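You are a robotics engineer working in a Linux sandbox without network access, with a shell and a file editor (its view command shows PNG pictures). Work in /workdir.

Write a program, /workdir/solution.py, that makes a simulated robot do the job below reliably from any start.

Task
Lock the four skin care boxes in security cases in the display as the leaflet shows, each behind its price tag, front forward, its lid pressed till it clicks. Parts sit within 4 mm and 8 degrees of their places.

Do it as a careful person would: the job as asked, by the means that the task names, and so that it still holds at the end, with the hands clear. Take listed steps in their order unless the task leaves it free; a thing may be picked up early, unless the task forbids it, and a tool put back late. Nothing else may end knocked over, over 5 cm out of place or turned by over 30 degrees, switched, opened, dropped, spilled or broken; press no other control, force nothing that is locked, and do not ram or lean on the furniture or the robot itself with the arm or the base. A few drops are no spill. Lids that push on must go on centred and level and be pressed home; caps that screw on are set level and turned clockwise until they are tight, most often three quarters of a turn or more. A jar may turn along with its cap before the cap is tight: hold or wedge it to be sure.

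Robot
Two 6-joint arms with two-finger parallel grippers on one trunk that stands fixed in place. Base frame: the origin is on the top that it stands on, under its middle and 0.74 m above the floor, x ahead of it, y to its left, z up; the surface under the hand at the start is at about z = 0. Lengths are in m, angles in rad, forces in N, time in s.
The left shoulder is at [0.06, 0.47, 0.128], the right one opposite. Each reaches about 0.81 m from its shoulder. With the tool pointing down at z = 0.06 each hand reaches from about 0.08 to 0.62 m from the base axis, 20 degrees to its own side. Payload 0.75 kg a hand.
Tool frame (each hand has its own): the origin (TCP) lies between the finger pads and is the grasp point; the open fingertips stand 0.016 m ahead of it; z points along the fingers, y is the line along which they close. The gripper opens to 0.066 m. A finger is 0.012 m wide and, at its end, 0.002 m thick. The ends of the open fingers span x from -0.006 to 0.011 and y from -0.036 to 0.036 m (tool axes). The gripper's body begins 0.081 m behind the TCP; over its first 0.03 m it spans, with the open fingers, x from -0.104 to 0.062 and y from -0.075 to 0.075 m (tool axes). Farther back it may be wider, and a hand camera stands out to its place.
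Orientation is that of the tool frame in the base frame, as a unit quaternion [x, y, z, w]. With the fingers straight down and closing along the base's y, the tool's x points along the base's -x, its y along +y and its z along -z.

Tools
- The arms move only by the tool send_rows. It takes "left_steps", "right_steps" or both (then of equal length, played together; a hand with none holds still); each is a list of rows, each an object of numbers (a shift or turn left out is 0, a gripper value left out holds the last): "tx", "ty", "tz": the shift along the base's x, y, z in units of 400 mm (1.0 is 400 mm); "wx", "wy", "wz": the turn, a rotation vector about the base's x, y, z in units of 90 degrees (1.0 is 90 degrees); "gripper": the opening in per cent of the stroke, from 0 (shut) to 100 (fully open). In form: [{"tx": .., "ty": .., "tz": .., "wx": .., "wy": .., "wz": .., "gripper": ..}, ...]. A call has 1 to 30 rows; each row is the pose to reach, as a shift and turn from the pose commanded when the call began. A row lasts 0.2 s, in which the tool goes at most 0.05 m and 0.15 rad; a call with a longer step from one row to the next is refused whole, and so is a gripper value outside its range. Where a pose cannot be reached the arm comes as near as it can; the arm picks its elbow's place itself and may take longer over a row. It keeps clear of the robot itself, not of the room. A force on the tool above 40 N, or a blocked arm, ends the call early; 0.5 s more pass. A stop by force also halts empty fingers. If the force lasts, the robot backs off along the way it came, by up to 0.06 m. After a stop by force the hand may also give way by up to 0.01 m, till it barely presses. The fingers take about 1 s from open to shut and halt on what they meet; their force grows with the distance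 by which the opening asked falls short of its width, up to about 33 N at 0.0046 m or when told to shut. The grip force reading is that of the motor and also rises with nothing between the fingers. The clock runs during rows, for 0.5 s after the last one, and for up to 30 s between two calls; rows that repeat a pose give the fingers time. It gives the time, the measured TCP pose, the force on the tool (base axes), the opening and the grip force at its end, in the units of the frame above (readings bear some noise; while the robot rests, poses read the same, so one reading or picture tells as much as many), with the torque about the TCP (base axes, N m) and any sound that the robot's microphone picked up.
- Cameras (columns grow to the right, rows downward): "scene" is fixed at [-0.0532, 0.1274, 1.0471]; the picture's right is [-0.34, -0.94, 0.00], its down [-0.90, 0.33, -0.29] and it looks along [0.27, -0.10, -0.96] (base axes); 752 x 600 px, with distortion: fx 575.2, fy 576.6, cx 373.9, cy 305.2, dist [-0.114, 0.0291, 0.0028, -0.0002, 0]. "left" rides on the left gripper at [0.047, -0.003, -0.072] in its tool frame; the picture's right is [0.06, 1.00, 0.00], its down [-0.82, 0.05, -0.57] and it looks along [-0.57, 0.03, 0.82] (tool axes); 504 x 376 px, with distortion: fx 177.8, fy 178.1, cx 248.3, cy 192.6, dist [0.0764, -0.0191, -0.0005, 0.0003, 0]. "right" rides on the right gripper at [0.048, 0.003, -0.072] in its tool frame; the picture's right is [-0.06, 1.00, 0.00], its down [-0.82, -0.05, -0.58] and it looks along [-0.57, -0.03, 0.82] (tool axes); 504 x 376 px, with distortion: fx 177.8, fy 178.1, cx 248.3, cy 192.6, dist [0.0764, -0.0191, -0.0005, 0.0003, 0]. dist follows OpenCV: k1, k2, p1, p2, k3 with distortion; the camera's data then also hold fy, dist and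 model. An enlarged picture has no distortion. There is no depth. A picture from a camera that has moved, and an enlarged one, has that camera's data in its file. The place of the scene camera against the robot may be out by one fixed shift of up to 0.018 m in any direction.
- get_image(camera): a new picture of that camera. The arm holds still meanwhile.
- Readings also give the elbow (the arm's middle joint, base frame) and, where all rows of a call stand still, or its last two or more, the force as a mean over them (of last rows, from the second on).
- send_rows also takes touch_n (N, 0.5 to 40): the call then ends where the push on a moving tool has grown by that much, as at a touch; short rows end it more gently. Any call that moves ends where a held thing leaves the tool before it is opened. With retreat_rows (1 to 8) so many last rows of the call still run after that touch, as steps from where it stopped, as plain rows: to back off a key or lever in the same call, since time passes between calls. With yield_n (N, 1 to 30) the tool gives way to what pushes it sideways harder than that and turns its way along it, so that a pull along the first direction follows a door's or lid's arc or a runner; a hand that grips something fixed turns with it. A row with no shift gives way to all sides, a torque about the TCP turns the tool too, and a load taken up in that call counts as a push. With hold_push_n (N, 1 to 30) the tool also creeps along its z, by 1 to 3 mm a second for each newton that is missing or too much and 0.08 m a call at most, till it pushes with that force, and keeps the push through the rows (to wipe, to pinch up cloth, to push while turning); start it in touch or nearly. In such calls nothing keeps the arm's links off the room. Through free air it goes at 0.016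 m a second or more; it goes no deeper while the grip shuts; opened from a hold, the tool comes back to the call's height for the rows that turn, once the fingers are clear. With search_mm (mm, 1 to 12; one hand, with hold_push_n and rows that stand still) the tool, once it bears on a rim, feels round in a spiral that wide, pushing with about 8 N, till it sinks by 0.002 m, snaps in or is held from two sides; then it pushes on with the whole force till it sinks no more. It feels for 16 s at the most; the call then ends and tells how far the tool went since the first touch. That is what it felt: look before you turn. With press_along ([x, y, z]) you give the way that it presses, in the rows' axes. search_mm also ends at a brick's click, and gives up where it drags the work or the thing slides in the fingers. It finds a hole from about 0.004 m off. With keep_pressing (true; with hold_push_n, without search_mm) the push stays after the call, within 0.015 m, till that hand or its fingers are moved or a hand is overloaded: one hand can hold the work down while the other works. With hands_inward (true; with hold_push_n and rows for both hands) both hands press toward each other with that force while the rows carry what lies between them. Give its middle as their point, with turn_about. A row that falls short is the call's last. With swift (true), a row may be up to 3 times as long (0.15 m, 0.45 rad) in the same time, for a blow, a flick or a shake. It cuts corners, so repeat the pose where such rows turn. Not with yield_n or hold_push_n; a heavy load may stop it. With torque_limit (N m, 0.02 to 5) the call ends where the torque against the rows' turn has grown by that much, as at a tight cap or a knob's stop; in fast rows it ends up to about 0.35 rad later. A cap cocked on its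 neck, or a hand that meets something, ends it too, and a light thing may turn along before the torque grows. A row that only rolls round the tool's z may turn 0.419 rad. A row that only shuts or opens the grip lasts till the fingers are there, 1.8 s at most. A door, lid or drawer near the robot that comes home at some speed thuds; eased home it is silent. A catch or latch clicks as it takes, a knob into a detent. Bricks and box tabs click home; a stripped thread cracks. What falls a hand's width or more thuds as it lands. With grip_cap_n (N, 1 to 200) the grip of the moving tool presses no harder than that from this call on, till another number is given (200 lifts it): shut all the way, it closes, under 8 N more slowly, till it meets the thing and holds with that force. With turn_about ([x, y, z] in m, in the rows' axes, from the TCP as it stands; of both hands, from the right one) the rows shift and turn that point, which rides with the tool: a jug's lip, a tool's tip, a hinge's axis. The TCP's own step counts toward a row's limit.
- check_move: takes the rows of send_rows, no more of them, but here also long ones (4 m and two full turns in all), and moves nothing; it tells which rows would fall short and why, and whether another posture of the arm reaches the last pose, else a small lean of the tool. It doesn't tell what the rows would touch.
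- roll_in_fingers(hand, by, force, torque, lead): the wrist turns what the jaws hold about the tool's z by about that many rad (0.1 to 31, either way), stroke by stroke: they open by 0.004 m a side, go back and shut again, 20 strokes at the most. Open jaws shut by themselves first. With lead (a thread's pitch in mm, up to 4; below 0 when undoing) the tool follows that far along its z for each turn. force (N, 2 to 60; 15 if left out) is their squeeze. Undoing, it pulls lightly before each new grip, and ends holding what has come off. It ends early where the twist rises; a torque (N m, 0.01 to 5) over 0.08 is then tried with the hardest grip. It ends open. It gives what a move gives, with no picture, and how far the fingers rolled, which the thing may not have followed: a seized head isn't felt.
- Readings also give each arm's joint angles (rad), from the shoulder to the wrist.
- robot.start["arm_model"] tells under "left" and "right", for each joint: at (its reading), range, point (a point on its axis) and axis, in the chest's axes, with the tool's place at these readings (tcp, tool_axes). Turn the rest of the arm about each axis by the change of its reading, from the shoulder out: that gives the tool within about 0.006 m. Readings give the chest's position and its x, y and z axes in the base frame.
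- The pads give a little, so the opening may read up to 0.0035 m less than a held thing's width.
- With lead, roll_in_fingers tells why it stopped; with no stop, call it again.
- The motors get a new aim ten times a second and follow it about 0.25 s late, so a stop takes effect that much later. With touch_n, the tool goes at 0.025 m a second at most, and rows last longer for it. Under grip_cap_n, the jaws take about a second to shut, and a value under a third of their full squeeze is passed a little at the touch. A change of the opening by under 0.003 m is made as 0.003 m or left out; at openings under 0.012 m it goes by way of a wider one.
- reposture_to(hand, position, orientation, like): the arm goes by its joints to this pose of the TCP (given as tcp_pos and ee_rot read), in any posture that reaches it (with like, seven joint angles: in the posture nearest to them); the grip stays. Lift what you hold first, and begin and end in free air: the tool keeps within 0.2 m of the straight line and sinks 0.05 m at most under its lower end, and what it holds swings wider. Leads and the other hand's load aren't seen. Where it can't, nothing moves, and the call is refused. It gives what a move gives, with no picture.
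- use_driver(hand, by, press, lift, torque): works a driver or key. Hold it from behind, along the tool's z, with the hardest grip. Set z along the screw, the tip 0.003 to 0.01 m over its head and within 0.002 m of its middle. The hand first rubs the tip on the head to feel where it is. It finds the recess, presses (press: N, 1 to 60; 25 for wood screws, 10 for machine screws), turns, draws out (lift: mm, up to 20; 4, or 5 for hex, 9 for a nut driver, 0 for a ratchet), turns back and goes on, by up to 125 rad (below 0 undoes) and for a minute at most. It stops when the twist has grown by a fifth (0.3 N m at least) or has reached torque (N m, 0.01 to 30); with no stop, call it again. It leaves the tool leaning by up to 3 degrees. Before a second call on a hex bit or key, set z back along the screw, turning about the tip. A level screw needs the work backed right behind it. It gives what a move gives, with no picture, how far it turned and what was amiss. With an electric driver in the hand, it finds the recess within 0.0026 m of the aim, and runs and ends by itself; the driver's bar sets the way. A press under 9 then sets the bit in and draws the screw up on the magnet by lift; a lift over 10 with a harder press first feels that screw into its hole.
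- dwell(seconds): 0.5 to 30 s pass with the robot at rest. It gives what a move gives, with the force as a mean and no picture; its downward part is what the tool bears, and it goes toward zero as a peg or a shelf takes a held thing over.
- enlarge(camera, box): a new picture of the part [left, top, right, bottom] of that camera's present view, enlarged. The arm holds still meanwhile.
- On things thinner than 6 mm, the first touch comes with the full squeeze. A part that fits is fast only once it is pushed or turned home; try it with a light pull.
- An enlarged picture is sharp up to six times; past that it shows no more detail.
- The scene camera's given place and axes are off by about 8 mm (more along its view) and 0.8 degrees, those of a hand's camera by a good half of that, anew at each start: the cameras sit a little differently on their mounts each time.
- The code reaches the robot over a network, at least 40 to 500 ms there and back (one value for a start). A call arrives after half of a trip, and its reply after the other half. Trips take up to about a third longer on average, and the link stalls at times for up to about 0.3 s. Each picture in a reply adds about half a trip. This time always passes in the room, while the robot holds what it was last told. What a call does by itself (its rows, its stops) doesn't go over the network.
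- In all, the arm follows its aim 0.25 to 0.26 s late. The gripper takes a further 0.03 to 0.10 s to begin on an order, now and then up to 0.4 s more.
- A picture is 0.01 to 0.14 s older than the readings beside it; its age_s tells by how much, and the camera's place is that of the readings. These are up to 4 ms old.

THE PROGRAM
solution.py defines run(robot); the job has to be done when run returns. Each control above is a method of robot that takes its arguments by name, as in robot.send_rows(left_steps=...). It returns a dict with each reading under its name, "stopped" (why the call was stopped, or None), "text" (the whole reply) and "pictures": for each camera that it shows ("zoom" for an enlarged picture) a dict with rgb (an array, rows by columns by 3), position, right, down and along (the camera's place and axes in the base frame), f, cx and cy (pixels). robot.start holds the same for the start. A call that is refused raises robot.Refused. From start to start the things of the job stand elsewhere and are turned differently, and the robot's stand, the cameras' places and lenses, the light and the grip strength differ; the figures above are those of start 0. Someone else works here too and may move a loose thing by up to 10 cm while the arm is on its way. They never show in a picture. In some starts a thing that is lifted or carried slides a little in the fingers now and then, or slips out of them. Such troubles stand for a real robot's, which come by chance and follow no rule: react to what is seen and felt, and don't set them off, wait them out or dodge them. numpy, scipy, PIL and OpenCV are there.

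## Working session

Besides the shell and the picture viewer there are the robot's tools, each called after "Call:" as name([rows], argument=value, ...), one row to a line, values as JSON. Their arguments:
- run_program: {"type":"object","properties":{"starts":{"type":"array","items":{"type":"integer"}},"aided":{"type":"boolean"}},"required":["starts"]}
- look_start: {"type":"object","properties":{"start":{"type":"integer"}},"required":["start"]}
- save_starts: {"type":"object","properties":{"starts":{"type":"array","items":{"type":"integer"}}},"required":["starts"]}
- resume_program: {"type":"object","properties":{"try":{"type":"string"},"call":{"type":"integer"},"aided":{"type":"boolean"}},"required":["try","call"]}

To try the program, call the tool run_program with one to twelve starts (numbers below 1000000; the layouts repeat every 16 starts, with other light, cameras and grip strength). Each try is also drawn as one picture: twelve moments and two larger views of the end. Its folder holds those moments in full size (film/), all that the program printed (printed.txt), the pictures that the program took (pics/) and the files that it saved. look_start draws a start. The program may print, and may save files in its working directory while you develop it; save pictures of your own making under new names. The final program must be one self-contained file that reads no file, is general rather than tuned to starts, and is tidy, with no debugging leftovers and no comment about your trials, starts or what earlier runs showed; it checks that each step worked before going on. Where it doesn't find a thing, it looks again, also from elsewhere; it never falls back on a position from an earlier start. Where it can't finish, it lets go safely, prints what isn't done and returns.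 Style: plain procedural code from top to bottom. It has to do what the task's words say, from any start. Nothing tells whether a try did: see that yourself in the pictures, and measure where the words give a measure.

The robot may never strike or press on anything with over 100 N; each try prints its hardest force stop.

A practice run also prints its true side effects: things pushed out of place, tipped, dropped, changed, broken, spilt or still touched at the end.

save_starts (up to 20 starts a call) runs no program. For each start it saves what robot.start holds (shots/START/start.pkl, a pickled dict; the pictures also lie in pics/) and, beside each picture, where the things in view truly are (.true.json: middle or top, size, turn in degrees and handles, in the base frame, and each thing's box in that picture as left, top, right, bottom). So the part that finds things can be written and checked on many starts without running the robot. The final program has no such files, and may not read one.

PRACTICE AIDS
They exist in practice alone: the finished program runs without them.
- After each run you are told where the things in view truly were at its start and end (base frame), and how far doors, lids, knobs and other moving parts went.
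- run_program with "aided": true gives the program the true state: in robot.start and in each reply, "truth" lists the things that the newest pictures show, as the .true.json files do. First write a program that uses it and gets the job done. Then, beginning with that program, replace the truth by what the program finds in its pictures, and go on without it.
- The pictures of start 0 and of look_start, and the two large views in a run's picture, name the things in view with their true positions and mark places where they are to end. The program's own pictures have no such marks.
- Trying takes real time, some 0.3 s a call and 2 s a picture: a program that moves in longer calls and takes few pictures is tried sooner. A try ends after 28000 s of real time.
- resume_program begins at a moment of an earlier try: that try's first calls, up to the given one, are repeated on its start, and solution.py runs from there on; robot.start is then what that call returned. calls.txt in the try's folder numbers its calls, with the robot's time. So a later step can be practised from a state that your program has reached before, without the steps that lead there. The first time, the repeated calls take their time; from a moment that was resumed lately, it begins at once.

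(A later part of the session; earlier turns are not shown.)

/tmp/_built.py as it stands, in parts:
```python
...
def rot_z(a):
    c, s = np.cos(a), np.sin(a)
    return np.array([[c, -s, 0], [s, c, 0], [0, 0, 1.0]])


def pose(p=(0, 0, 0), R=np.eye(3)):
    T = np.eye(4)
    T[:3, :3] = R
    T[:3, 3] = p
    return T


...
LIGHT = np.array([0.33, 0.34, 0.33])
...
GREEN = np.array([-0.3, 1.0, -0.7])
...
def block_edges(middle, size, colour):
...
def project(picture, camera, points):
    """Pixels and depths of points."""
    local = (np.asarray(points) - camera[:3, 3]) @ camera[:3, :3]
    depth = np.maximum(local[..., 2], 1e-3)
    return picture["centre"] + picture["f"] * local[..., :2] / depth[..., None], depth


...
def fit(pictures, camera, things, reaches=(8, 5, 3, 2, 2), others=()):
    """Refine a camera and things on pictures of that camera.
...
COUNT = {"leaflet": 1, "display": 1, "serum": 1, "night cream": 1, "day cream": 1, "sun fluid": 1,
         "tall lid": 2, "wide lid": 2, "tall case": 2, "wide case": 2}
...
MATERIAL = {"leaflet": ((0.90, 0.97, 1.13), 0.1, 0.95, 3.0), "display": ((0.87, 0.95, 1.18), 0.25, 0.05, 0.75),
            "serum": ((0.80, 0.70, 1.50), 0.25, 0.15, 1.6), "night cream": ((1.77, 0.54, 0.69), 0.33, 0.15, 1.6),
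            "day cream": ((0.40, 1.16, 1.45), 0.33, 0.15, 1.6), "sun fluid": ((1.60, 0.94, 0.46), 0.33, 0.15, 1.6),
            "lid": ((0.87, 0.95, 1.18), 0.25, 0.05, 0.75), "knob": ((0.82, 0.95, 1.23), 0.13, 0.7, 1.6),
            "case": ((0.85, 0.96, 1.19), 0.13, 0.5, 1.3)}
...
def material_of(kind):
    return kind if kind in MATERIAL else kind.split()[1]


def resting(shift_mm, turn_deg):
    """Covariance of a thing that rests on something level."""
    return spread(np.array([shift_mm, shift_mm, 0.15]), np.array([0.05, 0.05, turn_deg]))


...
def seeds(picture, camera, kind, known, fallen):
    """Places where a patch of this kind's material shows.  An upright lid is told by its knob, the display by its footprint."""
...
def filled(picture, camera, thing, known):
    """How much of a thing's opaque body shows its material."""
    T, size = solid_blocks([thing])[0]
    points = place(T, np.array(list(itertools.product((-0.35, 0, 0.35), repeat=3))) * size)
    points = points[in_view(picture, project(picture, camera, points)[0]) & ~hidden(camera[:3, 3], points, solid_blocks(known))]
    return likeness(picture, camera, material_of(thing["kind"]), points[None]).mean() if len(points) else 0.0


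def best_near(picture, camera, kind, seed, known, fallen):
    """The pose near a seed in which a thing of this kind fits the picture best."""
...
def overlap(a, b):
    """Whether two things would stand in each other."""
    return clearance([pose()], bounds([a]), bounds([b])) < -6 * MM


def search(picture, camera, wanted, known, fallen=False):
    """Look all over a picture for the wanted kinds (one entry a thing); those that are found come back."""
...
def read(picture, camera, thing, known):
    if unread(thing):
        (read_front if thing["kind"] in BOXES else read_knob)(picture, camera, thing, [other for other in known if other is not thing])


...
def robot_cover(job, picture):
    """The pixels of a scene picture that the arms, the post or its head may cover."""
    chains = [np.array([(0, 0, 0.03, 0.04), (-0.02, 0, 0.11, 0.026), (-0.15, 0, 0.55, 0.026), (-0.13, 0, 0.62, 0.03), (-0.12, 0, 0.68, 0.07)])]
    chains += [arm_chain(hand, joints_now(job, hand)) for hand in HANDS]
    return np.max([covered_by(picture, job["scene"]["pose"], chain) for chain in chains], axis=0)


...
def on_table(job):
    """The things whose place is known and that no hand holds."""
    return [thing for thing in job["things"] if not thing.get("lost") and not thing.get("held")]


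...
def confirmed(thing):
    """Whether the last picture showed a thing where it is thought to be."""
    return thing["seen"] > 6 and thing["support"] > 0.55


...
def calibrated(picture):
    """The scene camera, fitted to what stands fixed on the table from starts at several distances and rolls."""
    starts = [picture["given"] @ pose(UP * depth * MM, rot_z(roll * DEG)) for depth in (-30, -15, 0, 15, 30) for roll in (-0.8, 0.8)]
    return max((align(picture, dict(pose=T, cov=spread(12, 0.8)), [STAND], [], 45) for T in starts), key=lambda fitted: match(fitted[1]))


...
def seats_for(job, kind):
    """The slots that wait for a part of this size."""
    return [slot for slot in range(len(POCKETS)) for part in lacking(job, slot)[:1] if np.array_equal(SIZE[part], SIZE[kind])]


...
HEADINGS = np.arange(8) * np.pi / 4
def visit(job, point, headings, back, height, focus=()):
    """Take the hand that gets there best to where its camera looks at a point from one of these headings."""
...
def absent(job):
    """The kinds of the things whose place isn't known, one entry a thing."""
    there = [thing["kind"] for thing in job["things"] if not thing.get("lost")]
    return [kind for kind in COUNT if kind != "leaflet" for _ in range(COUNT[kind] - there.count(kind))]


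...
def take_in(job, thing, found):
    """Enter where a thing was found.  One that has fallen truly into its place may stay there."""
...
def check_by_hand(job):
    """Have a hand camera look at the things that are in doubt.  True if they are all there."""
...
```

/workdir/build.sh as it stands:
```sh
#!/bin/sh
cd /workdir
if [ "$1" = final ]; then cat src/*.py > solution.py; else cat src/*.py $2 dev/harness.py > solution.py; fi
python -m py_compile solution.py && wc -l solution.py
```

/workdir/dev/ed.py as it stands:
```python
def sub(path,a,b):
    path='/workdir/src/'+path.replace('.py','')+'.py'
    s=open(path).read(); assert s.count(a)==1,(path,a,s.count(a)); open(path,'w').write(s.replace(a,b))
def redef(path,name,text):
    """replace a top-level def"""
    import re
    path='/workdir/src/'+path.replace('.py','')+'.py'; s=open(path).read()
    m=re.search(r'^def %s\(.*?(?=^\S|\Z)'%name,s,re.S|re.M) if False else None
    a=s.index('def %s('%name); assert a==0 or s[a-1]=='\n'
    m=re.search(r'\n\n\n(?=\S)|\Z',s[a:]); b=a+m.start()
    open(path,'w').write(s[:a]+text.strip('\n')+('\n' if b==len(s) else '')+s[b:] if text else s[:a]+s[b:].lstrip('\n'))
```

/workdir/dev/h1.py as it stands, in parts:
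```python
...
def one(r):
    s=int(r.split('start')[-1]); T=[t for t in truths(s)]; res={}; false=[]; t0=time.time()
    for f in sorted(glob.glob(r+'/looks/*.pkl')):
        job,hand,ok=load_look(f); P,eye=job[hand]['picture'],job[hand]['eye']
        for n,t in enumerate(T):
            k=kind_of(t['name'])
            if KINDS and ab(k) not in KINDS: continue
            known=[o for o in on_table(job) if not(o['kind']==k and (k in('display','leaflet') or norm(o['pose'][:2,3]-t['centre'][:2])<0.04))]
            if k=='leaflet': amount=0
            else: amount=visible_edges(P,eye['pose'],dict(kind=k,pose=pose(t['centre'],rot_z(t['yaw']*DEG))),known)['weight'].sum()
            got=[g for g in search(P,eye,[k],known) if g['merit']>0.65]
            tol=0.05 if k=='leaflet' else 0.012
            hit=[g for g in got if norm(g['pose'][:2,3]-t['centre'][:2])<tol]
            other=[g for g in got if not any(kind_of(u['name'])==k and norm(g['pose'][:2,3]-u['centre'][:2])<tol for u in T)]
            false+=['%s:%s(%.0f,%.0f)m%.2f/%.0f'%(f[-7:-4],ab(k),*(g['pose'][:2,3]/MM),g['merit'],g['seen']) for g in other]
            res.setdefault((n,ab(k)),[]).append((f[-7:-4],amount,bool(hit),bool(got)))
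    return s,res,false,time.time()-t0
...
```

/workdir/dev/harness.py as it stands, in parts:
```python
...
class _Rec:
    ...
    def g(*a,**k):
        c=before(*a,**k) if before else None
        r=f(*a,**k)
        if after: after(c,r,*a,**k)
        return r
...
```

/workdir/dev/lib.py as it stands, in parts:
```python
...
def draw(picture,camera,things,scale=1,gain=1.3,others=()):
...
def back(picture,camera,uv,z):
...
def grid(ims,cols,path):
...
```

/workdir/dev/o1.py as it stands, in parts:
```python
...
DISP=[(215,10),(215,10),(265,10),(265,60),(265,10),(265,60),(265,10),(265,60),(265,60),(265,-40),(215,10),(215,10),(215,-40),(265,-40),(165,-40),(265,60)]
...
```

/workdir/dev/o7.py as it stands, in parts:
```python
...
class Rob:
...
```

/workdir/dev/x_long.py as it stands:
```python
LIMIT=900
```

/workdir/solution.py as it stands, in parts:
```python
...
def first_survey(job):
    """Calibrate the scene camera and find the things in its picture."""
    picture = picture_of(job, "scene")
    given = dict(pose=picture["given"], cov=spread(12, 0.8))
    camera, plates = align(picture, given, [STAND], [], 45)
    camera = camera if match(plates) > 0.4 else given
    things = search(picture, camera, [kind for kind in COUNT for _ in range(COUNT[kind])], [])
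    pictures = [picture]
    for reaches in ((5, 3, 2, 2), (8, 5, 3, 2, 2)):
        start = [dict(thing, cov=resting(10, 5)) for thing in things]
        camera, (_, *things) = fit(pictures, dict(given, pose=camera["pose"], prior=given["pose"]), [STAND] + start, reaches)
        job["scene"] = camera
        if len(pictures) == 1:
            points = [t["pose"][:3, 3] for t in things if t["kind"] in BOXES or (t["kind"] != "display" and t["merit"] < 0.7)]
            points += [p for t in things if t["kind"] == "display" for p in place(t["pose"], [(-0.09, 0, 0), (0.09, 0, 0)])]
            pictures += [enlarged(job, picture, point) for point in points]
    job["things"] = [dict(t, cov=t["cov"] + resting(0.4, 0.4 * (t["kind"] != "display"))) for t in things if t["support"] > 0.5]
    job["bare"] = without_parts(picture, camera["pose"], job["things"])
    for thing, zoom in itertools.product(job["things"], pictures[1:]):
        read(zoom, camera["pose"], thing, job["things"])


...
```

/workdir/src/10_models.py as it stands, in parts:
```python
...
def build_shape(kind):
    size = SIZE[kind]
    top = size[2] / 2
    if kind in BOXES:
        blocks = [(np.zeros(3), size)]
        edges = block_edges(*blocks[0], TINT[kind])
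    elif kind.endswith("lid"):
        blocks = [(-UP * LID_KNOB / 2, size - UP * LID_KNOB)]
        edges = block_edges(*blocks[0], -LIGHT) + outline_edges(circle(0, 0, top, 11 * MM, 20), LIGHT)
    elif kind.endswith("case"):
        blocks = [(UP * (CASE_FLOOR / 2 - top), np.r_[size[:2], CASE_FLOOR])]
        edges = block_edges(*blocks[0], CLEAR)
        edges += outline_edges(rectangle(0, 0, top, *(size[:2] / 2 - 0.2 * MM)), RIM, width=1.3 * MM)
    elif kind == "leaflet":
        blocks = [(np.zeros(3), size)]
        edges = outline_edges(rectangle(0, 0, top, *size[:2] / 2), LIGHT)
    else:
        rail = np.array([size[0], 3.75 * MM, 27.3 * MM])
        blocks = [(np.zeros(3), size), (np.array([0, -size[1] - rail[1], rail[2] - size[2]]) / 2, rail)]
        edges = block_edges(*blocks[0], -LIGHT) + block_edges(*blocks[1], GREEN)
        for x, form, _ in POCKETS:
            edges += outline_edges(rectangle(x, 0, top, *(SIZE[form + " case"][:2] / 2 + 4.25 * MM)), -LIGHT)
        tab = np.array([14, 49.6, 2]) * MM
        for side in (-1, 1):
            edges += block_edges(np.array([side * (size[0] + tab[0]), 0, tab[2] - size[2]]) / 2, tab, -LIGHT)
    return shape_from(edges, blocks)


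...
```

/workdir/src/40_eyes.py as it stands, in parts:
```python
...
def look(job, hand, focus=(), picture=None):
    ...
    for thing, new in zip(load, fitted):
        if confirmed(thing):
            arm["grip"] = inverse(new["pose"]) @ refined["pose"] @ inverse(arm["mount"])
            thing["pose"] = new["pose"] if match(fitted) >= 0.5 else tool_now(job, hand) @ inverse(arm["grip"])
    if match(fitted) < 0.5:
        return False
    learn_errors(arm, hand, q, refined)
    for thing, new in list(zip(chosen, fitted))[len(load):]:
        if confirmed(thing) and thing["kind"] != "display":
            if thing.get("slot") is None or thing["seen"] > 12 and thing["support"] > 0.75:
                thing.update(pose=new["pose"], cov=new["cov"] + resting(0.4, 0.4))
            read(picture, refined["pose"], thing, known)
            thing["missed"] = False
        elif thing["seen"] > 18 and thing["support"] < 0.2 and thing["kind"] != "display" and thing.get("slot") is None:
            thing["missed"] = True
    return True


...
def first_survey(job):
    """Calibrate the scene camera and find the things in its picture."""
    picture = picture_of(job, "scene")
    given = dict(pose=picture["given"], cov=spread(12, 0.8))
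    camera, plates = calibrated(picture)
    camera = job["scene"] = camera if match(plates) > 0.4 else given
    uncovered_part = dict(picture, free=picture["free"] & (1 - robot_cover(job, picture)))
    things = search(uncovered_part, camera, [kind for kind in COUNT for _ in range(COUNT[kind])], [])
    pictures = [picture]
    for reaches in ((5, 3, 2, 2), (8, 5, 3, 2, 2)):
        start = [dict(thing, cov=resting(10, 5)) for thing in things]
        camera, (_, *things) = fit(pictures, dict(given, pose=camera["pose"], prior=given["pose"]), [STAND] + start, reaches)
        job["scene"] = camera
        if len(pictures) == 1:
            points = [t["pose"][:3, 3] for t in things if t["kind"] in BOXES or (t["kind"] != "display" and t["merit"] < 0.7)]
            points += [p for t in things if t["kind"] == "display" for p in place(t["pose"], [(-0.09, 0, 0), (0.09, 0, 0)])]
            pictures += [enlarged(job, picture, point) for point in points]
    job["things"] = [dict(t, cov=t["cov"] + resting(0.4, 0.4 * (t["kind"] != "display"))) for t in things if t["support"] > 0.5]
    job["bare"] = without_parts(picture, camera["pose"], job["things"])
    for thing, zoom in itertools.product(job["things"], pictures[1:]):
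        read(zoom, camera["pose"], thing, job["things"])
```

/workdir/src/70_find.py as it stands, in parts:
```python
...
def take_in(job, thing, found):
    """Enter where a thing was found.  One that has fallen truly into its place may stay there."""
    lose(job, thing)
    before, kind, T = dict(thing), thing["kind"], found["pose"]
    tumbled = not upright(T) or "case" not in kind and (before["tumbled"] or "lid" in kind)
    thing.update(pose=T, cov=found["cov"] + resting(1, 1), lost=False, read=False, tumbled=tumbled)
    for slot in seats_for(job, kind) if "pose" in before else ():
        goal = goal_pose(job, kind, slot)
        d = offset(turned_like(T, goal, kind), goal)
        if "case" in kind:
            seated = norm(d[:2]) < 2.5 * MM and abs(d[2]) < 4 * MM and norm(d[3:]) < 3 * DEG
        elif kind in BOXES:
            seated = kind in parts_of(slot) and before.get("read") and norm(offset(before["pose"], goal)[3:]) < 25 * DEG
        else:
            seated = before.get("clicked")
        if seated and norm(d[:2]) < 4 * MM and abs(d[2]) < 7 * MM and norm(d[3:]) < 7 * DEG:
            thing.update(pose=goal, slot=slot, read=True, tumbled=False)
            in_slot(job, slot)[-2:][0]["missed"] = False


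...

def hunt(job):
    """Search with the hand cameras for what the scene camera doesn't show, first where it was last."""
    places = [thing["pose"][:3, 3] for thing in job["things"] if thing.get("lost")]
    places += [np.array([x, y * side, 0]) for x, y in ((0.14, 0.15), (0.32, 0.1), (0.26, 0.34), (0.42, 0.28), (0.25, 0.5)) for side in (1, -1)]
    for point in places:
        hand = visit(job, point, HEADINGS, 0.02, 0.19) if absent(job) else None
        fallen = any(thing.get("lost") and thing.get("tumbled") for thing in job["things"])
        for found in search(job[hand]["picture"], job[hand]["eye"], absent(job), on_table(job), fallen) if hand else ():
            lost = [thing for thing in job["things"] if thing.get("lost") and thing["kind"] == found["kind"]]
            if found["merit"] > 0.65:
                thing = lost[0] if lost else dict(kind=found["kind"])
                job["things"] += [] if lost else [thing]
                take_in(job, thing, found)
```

```bash
cd /workdir; export OMP_NUM_THREADS=1; cat > /tmp/d2.py <<'EOF'
import sys; sys.path.insert(0,'/workdir/dev')
from o7 import *
ims=[]
for r in sys.argv[1:]:
    R=Rob(glob.glob('/workdir/runs/'+r)[0]); picture=R.P; s=int(R.r.split('start')[1])
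    camera,plates=calibrated(picture)
    x,y=DISP[s%16]; T=dict(kind='display',pose=pose((x/1000,y/1000,0.013),rot_z(-np.pi/2)),cov=resting(30,20))
    cam,(t,)=fit([picture],camera,[T],(3,2,2)); print(s,'from truth',t['pose'][:3,3],t['support'],t['seen'],filled(picture,cam['pose'],t,[]))
    sd=seeds(picture,camera['pose'],'display',[],False)[0]; b=best_near(picture,camera,'display',sd,[],False); print(sd,b['pose'][:3,3],b['support'],np.degrees(np.arctan2(b['pose'][1,0],b['pose'][0,0])))
    for c,th in((cam,t),(camera,b)):
        uv=project(picture,c['pose'],T['pose'][:3,3])[0]*6
        ims.append(cv2.getRectSubPix(draw(picture,c['pose'],[th],6,1.5),(900,500),tuple(map(float,uv))))
grid(ims,2,'view/a.png')
EOF
python /tmp/d2.py '033_*279' '033_*218'
```

```text
279 from truth [0.263 0.06  0.013] 0.3797215660997276 150.68232981384517 0.709316233203726
[0.288 0.064 0.013] [0.258 0.06  0.013] 0.34851119504056605 -90.15577887536885
218 from truth [0.211 0.01  0.013] 0.526464895981366 116.82601063410894 0.7589858054283135
[0.24  0.012 0.013] [0.21  0.01  0.013] 0.5168829600459119 -88.57262797332281
```

View /workdir/view/a.png

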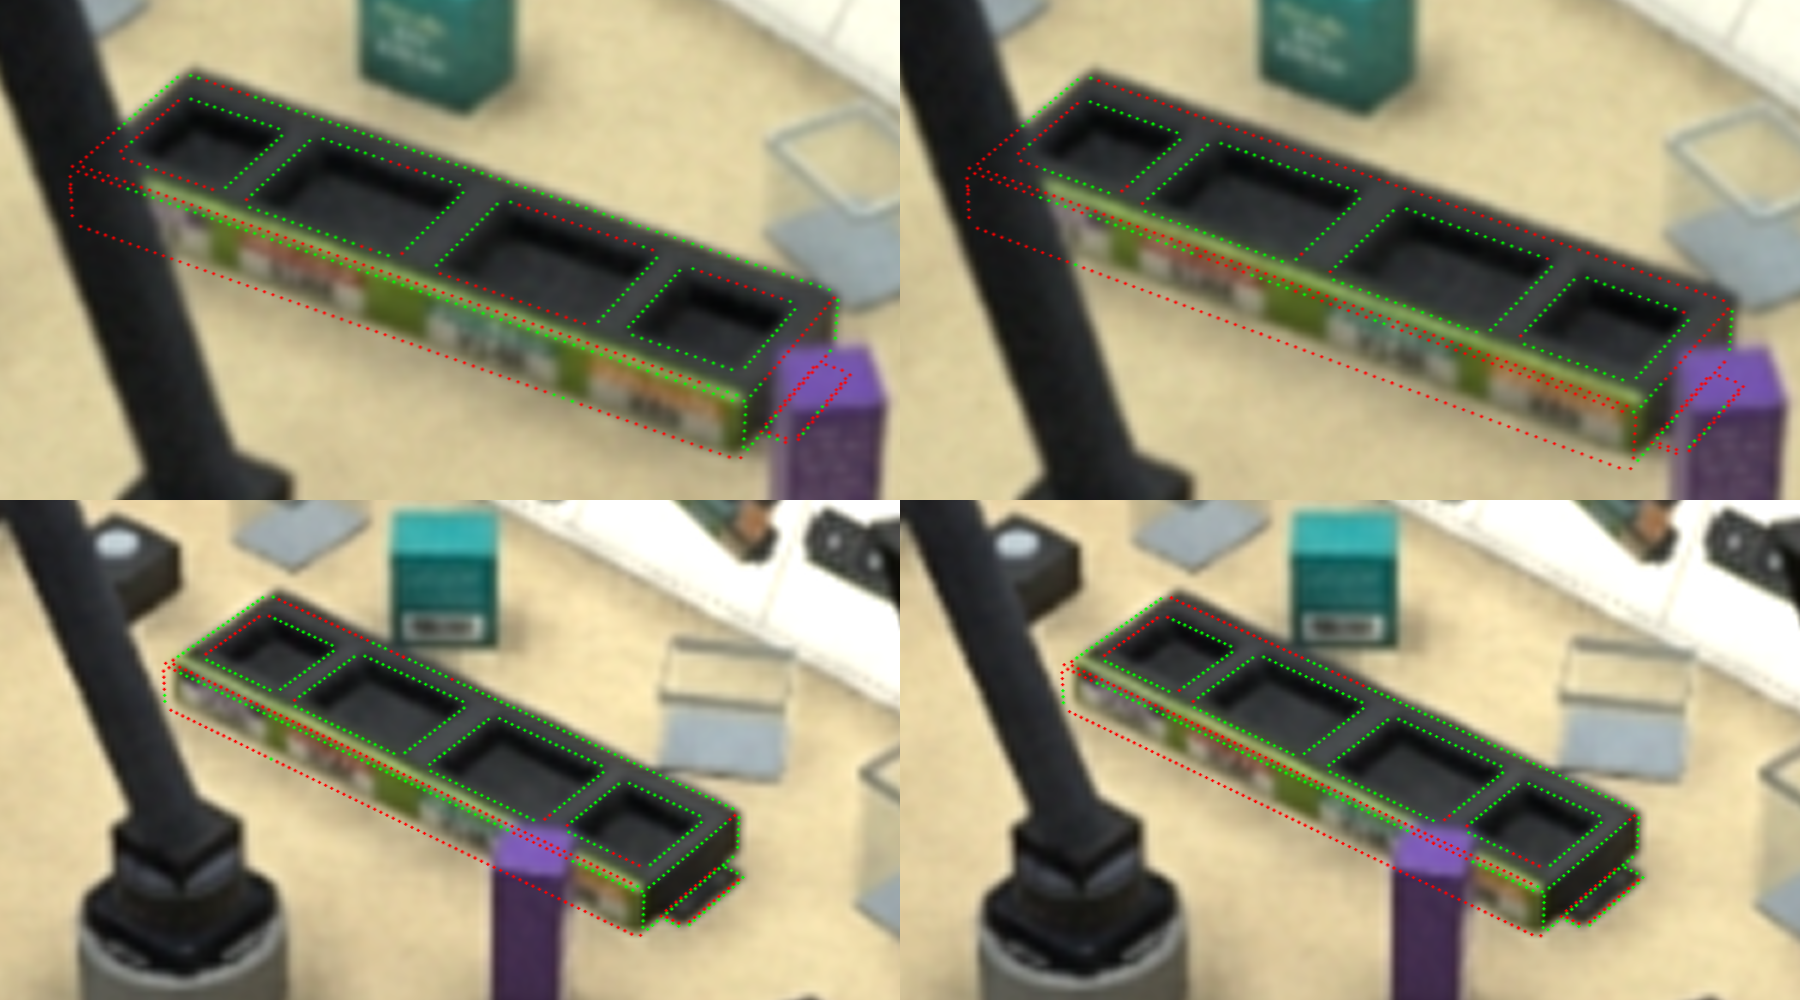

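```bash
cd /workdir; export OMP_NUM_THREADS=1; python - <<'EOF'
import sys; sys.path.insert(0,'dev')
from ed import *
sub('10_models','edges = block_edges(*blocks[0], -LIGHT) + block_edges(*blocks[1], GREEN)','edges = block_edges(*blocks[0], -LIGHT) + [e for e in block_edges(*blocks[1], GREEN) if e[5] > 0]')
sub('40_eyes','''    uncovered_part = dict(picture, free=picture["free"] & (1 - robot_cover(job, picture)))
    things = search(uncovered_part, camera,''','''    things = search(picture, camera,''')
sub('40_eyes','camera = job["scene"] = camera if match','camera = camera if match')
EOF
python /tmp/d2.py '033_*279' '033_*218';python dev/o7.py '033_*' '024_*'| cut -c1-150 | grep -v 'miss \[\] false \[\]'
```

```text
279 from truth [0.263 0.06  0.013] 0.44728475665527184 127.32998579983929 0.7043523817267007
[0.288 0.064 0.013] [0.258 0.06  0.013] 0.41215952910989817 -90.15855878220275
218 from truth [0.211 0.01  0.013] 0.6205252237336433 99.41113852949239 0.7595602736361178
[0.24  0.012 0.013] [0.21  0.01  0.013] 0.609576872712116 -88.55888807926789
113 el37 n11 mean[1. 1.] max3 D[216.  11.] L1 miss ['tc', 's'] false [] zooms 0/7 5s leaf[(-18, -6, 1.0)]
115 el36 n2 mean[1. 0.] max1 DNone L0 miss ['tc', 's', 'wc', 'nc', 'wc', 'tc', 'tl', 'wl', 'wl', 'tl', 'd'] false [] zooms 0/2 4s leaf[]
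116 el52 n12 mean[ 0. -1.] max3 D[265.   9.] L1 miss ['sf'] false [] zooms 0/5 5s leaf[(-19, -7, 1.0)]
118 el67 n12 mean[ 1. -1.] max3 D[266.   9.] L1 miss [] false ['tl(239,-410)'] zooms 0/6 5s leaf[(-19, -1, 1.0)]
120 el75 n12 mean[-0. -1.] max2 D[265.  59.] L1 miss ['wc'] false [] zooms 3/7 5s leaf[(-18, -7, 0.99)]
209 el35 n12 mean[1. 1.] max3 D[216.  10.] L1 miss ['s'] false [] zooms 0/6 5s leaf[(-19, -6, 1.0)]
211 el40 n12 mean[0. 1.] max2 D[265.  61.] L1 miss ['tl'] false [] zooms 0/6 4s leaf[(-19, 1, 0.89)]
218 el34 n10 mean[1. 1.] max4 D[215.  11.] L1 miss ['tc', 'wc', 'tl'] false [] zooms 0/7 3s leaf[(-18, 3, 0.87)]
223 el19 n11 mean[1. 1.] max3 D[266.  61.] L1 miss ['tc', 'wc'] false [] zooms 3/9 5s leaf[(-18, -1, 0.75)]
235 el37 n10 mean[ 1. -0.] max2 D[216.  10.] L1 miss ['nc', 'dc', 'tl'] false [] zooms 0/6 3s leaf[(-18, -1, 0.94)]
264 el41 n12 mean[ 2. -1.] max3 D[266.  59.] L1 miss ['tc'] false [] zooms 0/7 4s leaf[(-16, -7, 1.0)]
279 el34 n11 mean[-0. -2.] max3 DNone L1 miss ['wc', 'd'] false [] zooms 0/6 4s leaf[(-19, 4, 0.97)]
282 el34 n11 mean[ 0. -1.] max2 D[216.   9.] L1 miss ['tc', 'tl'] false [] zooms 0/8 4s leaf[(-19, -1, 0.99)]
299 el24 n10 mean[ 1. -1.] max3 D[216.  10.] L1 miss ['tl', 'wl', 'tl'] false [] zooms 0/8 5s leaf[(-19, -2, 1.0)]
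356 el29 n8 mean[0. 0.] max2 D[265.  10.] L1 miss ['tc', 's', 'wc', 'nc', 'tc'] false [] zooms 0/8 4s leaf[(-18, -5, 1.0)]
359 el45 n12 mean[0. 0.] max1 D[265.  60.] L1 miss ['tc'] false [] zooms 0/6 5s leaf[(-18, 8, 0.97)]
```

```bash
cd /workdir; export OMP_NUM_THREADS=1; grep -n "search(" src/*.py dev/*.py | cut -c1-140; python - <<'EOF'
import sys; sys.path.insert(0,'dev')
from ed import *
redef('25_search','search','''
def search(picture, camera, wanted, known, least, fallen=False):
    """Look all over a picture for the wanted kinds (one entry a thing); those that fit with more than the least merit come back."""
    wanted, found = list(wanted), []
    for material in MATERIAL:
        kinds = [kind for kind in COUNT if kind in wanted and material_of(kind) == material]
        others = list(known) + found
        places = seeds(picture, camera["pose"], kinds[0], others, fallen) if kinds else []
        options = [best_near(picture, camera, kind, seed, others, fallen) for seed in places for kind in kinds]
        for thing in sorted(filter(None, options), key=lambda thing: -thing["merit"]):
            if thing["merit"] > least and thing["kind"] in wanted and not any(overlap(thing, o) for o in list(known) + found):
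                wanted.remove(thing["kind"])
                found.append(thing)
    return found
''')
sub('40_eyes','for _ in range(COUNT[kind])], [])','for _ in range(COUNT[kind])], [], 0.38)')
s=open('dev/h1.py').read().replace("[g for g in search(P,eye,[k],known) if g['merit']>0.65]","search(P,eye,[k],known,0.65)"); open('dev/h1.py','w').write(s)
EOF
python dev/o7.py '033_*' '024_*' '021_*'| cut -c1-150 | grep -v 'miss \[\] false \[\]'
```

```text
src/25_search.py:145:def search(picture, camera, wanted, known, fallen=False):
src/40_eyes.py:218:    things = search(picture, camera, [kind for kind in COUNT for _ in range(COUNT[kind])], [])
src/70_find.py:142:        for found in search(job[hand]["picture"], job[hand]["eye"], absent(job), on_table(job), fallen) if hand else ():
dev/ed.py:8:    m=re.search(r'^def %s\(.*?(?=^\S|\Z)'%name,s,re.S|re.M) if False else None
dev/ed.py:10:    m=re.search(r'\n\n\n(?=\S)|\Z',s[a:]); b=a+m.start()
dev/h1.py:19:            got=[g for g in search(P,eye,[k],known) if g['merit']>0.65]
dev/o1.py:34:    things=search(picture,camera,[k for k in COUNT for _ in range(COUNT[k])],[])
dev/o4.py:9:    things=search(picture,camera,[k for k in COUNT for _ in range(COUNT[k])],[])
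dev/p1.py:11:        f=search(P,c,['leaflet','display'],[]); pickle.dump(f,open(f'/tmp/big{s}.pkl','wb'))
dev/r1.py:11:            n=int(re.search(r'#(\d+)',a).group(1)); num=b.split()[0][1:]
dev/r2.py:11:            n=int(re.search(r'#(\d+)',a).group(1)); num=b.split()[0][1:]
dev/s11.py:7:things=search(P,camera,[k for k in COUNT for _ in range(COUNT[k])],[])
dev/s4.py:15:    P=prepare(raw); t0=time.time(); f=search(P,dict(pose=P['given'],cov=spread(12,0.8)),ALL,[]); dt=time.time()-t0
102 el68 n12 mean[ 1. -0.] max3 D[266.   9.] L1 miss [] false ['tl(239,-409)'] zooms 1/6 4s leaf[(-19, -1, 1.0)]
103 el74 n12 mean[ 0. -1.] max2 D[265.  59.] L1 miss ['wc'] false [] zooms 2/7 4s leaf[(-18, 6, 0.99)]
105 el66 n12 mean[1. 0.] max4 D[266. -40.] L1 miss ['wc'] false [] zooms 1/6 4s leaf[(-19, -4, 1.0)]
106 el49 n10 mean[ 0. -0.] max1 D[216.  10.] L1 miss ['nc', 'tc', 'tl'] false [] zooms 0/5 4s leaf[(-19, 1, 0.99)]
107 el68 n12 mean[ 1. -0.] max2 D[216.  10.] L1 miss ['tl'] false [] zooms 0/6 5s leaf[(-19, 0, 1.0)]
111 el66 n11 mean[ 1. -1.] max3 D[266.  59.] L1 miss ['wc'] false ['tl(220,-417)'] zooms 1/6 5s leaf[(-19, -2, 0.89)]
113 el37 n11 mean[1. 1.] max3 D[216.  11.] L1 miss ['tc', 's'] false [] zooms 0/7 4s leaf[(-18, -6, 1.0)]
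115 el36 n2 mean[ 1. -4.] max4 DNone L0 miss ['tc', 's', 'wc', 'nc', 'wc', 'tc', 'tl', 'wl', 'wl', 'tl', 'd'] false [] zooms 2/4 3s leaf[]
116 el52 n12 mean[ 0. -1.] max3 D[265.   9.] L1 miss ['sf'] false [] zooms 0/5 4s leaf[(-19, -7, 1.0)]
118 el67 n12 mean[ 1. -1.] max3 D[266.   9.] L1 miss [] false ['tl(239,-410)'] zooms 0/6 4s leaf[(-19, -1, 1.0)]
120 el75 n12 mean[-0. -1.] max2 D[265.  59.] L1 miss ['wc'] false [] zooms 3/7 4s leaf[(-18, -7, 0.99)]
209 el35 n12 mean[1. 1.] max3 D[216.  10.] L1 miss ['s'] false [] zooms 0/6 5s leaf[(-19, -6, 1.0)]
211 el40 n12 mean[0. 1.] max2 D[265.  61.] L1 miss ['tl'] false [] zooms 1/7 5s leaf[(-19, 1, 0.89)]
218 el34 n8 mean[0. 1.] max3 DNone L1 miss ['tc', 'wc', 'wc', 'tl', 'd'] false [] zooms 1/8 3s leaf[(-18, 3, 0.79)]
223 el19 n10 mean[1. 0.] max4 D[266.  61.] L1 miss ['tc', 'wc', 'wc'] false [] zooms 4/10 5s leaf[(-18, -1, 0.73)]
235 el37 n10 mean[ 1. -0.] max2 D[216.  10.] L1 miss ['nc', 'dc', 'tl'] false [] zooms 0/6 3s leaf[(-18, -1, 0.94)]
264 el41 n12 mean[ 2. -1.] max3 D[266.  59.] L1 miss ['tc'] false [] zooms 0/7 4s leaf[(-16, -7, 1.0)]
279 el34 n9 mean[ 0. -1.] max3 DNone L1 miss ['tc', 'wc', 'wc', 'd'] false [] zooms 2/8 4s leaf[(-18, 4, 0.92)]
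282 el34 n10 mean[ 0. -1.] max2 D[216.   9.] L1 miss ['wc', 'tc', 'tl'] false [] zooms 2/10 4s leaf[(-19, -1, 0.97)]
299 el24 n10 mean[ 1. -1.] max3 D[216.  10.] L1 miss ['tl', 'wl', 'tl'] false [] zooms 1/9 5s leaf[(-19, -2, 1.0)]
356 el29 n8 mean[0. 1.] max2 D[265.  10.] L1 miss ['tc', 's', 'wc', 'nc', 'tc'] false [] zooms 1/9 3s leaf[(-18, -5, 0.88)]
359 el45 n12 mean[0. 0.] max1 D[265.  60.] L1 miss ['tc'] false [] zooms 0/6 4s leaf[(-18, 8, 0.97)]
```

```bash
cd /workdir; python - <<'EOF'
import sys; sys.path.insert(0,'dev')
from ed import *
redef('70_find','hunt','''
def hunt(job):
    """Search with the hand cameras for what the scene camera doesn't show, first where it was last.  Each find is looked at again."""
    places = [thing["pose"][:3, 3] for thing in job["things"] if thing.get("lost")]
    places += [np.array([x, y * side, 0]) for side in (1, -1) for x, y in ((0.32, 0.1), (0.42, 0.28), (0.26, 0.34), (0.25, 0.5), (0.14, 0.15))]
    for headings, point in itertools.product((HEADINGS[::2], HEADINGS[1::2]), places):
        hand = visit(job, point, headings, 0.02, 0.19) if absent(job) else None
        fallen = any(thing.get("lost") and thing.get("tumbled") for thing in job["things"])
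        for found in search(job[hand]["picture"], job[hand]["eye"], absent(job), on_table(job), 0.65, fallen) if hand else ():
            if found["seen"] > 17:
                lost = [thing for thing in job["things"] if thing.get("lost") and thing["kind"] == found["kind"]]
                thing = lost[0] if lost else dict(kind=found["kind"])
                job["things"] += [] if lost else [thing]
                take_in(job, thing, found)
                thing["missed"] = True
        check_by_hand(job)
''')
sub('70_find','for slot in seats_for(job, kind) if "pose" in before else ():','for slot in seats_for(job, kind) if "pose" in before and "display" not in absent(job) else ():')
sub('40_eyes','''        if confirmed(thing) and thing["kind"] != "display":
            if thing.get("slot")''','''        if thing["kind"] == "display":
            if confirmed(thing) and thing.get("missed"):
                thing.update(pose=new["pose"], cov=resting(0.8, 0.2), missed=False)
        elif confirmed(thing):
            if thing.get("slot")''')
sub('40_eyes',''' and thing["kind"] != "display" and thing.get("slot") is None:''',''' and thing.get("slot") is None:''')
EOF
ls runs/024_start113; grep -c . runs/024_start113/calls.txt; sed -n 1,3p runs/024_start113/calls.txt | cut -c1-200; cat runs/024_start113/printed.txt; ls runs | tail -32 | tr '\n' ' '
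```

```text
calls.txt
film
film.png
pics
printed.txt
solution.py
710
1 3.1 s reposture_to
2 5.3 s reposture_to
3 5.5 s get_image
Not done: the wide lid is not in its place behind the day cream tag.
021_start106 021_start107 021_start108 021_start109 021_start110 021_start111 022_start107 023_start107 024_start112 024_start113 024_start114 024_start115 024_start116 024_start117 024_start118 024_start119 024_start120 024_start121 024_start122 024_start123 033_start202 033_start209 033_start211 033_start218 033_start223 033_start235 033_start264 033_start279 033_start282 033_start299 033_start356 033_start359 
```

```bash
cd /workdir; ./build.sh dev dev/x_long.py
```

```text
2223 solution.py
```

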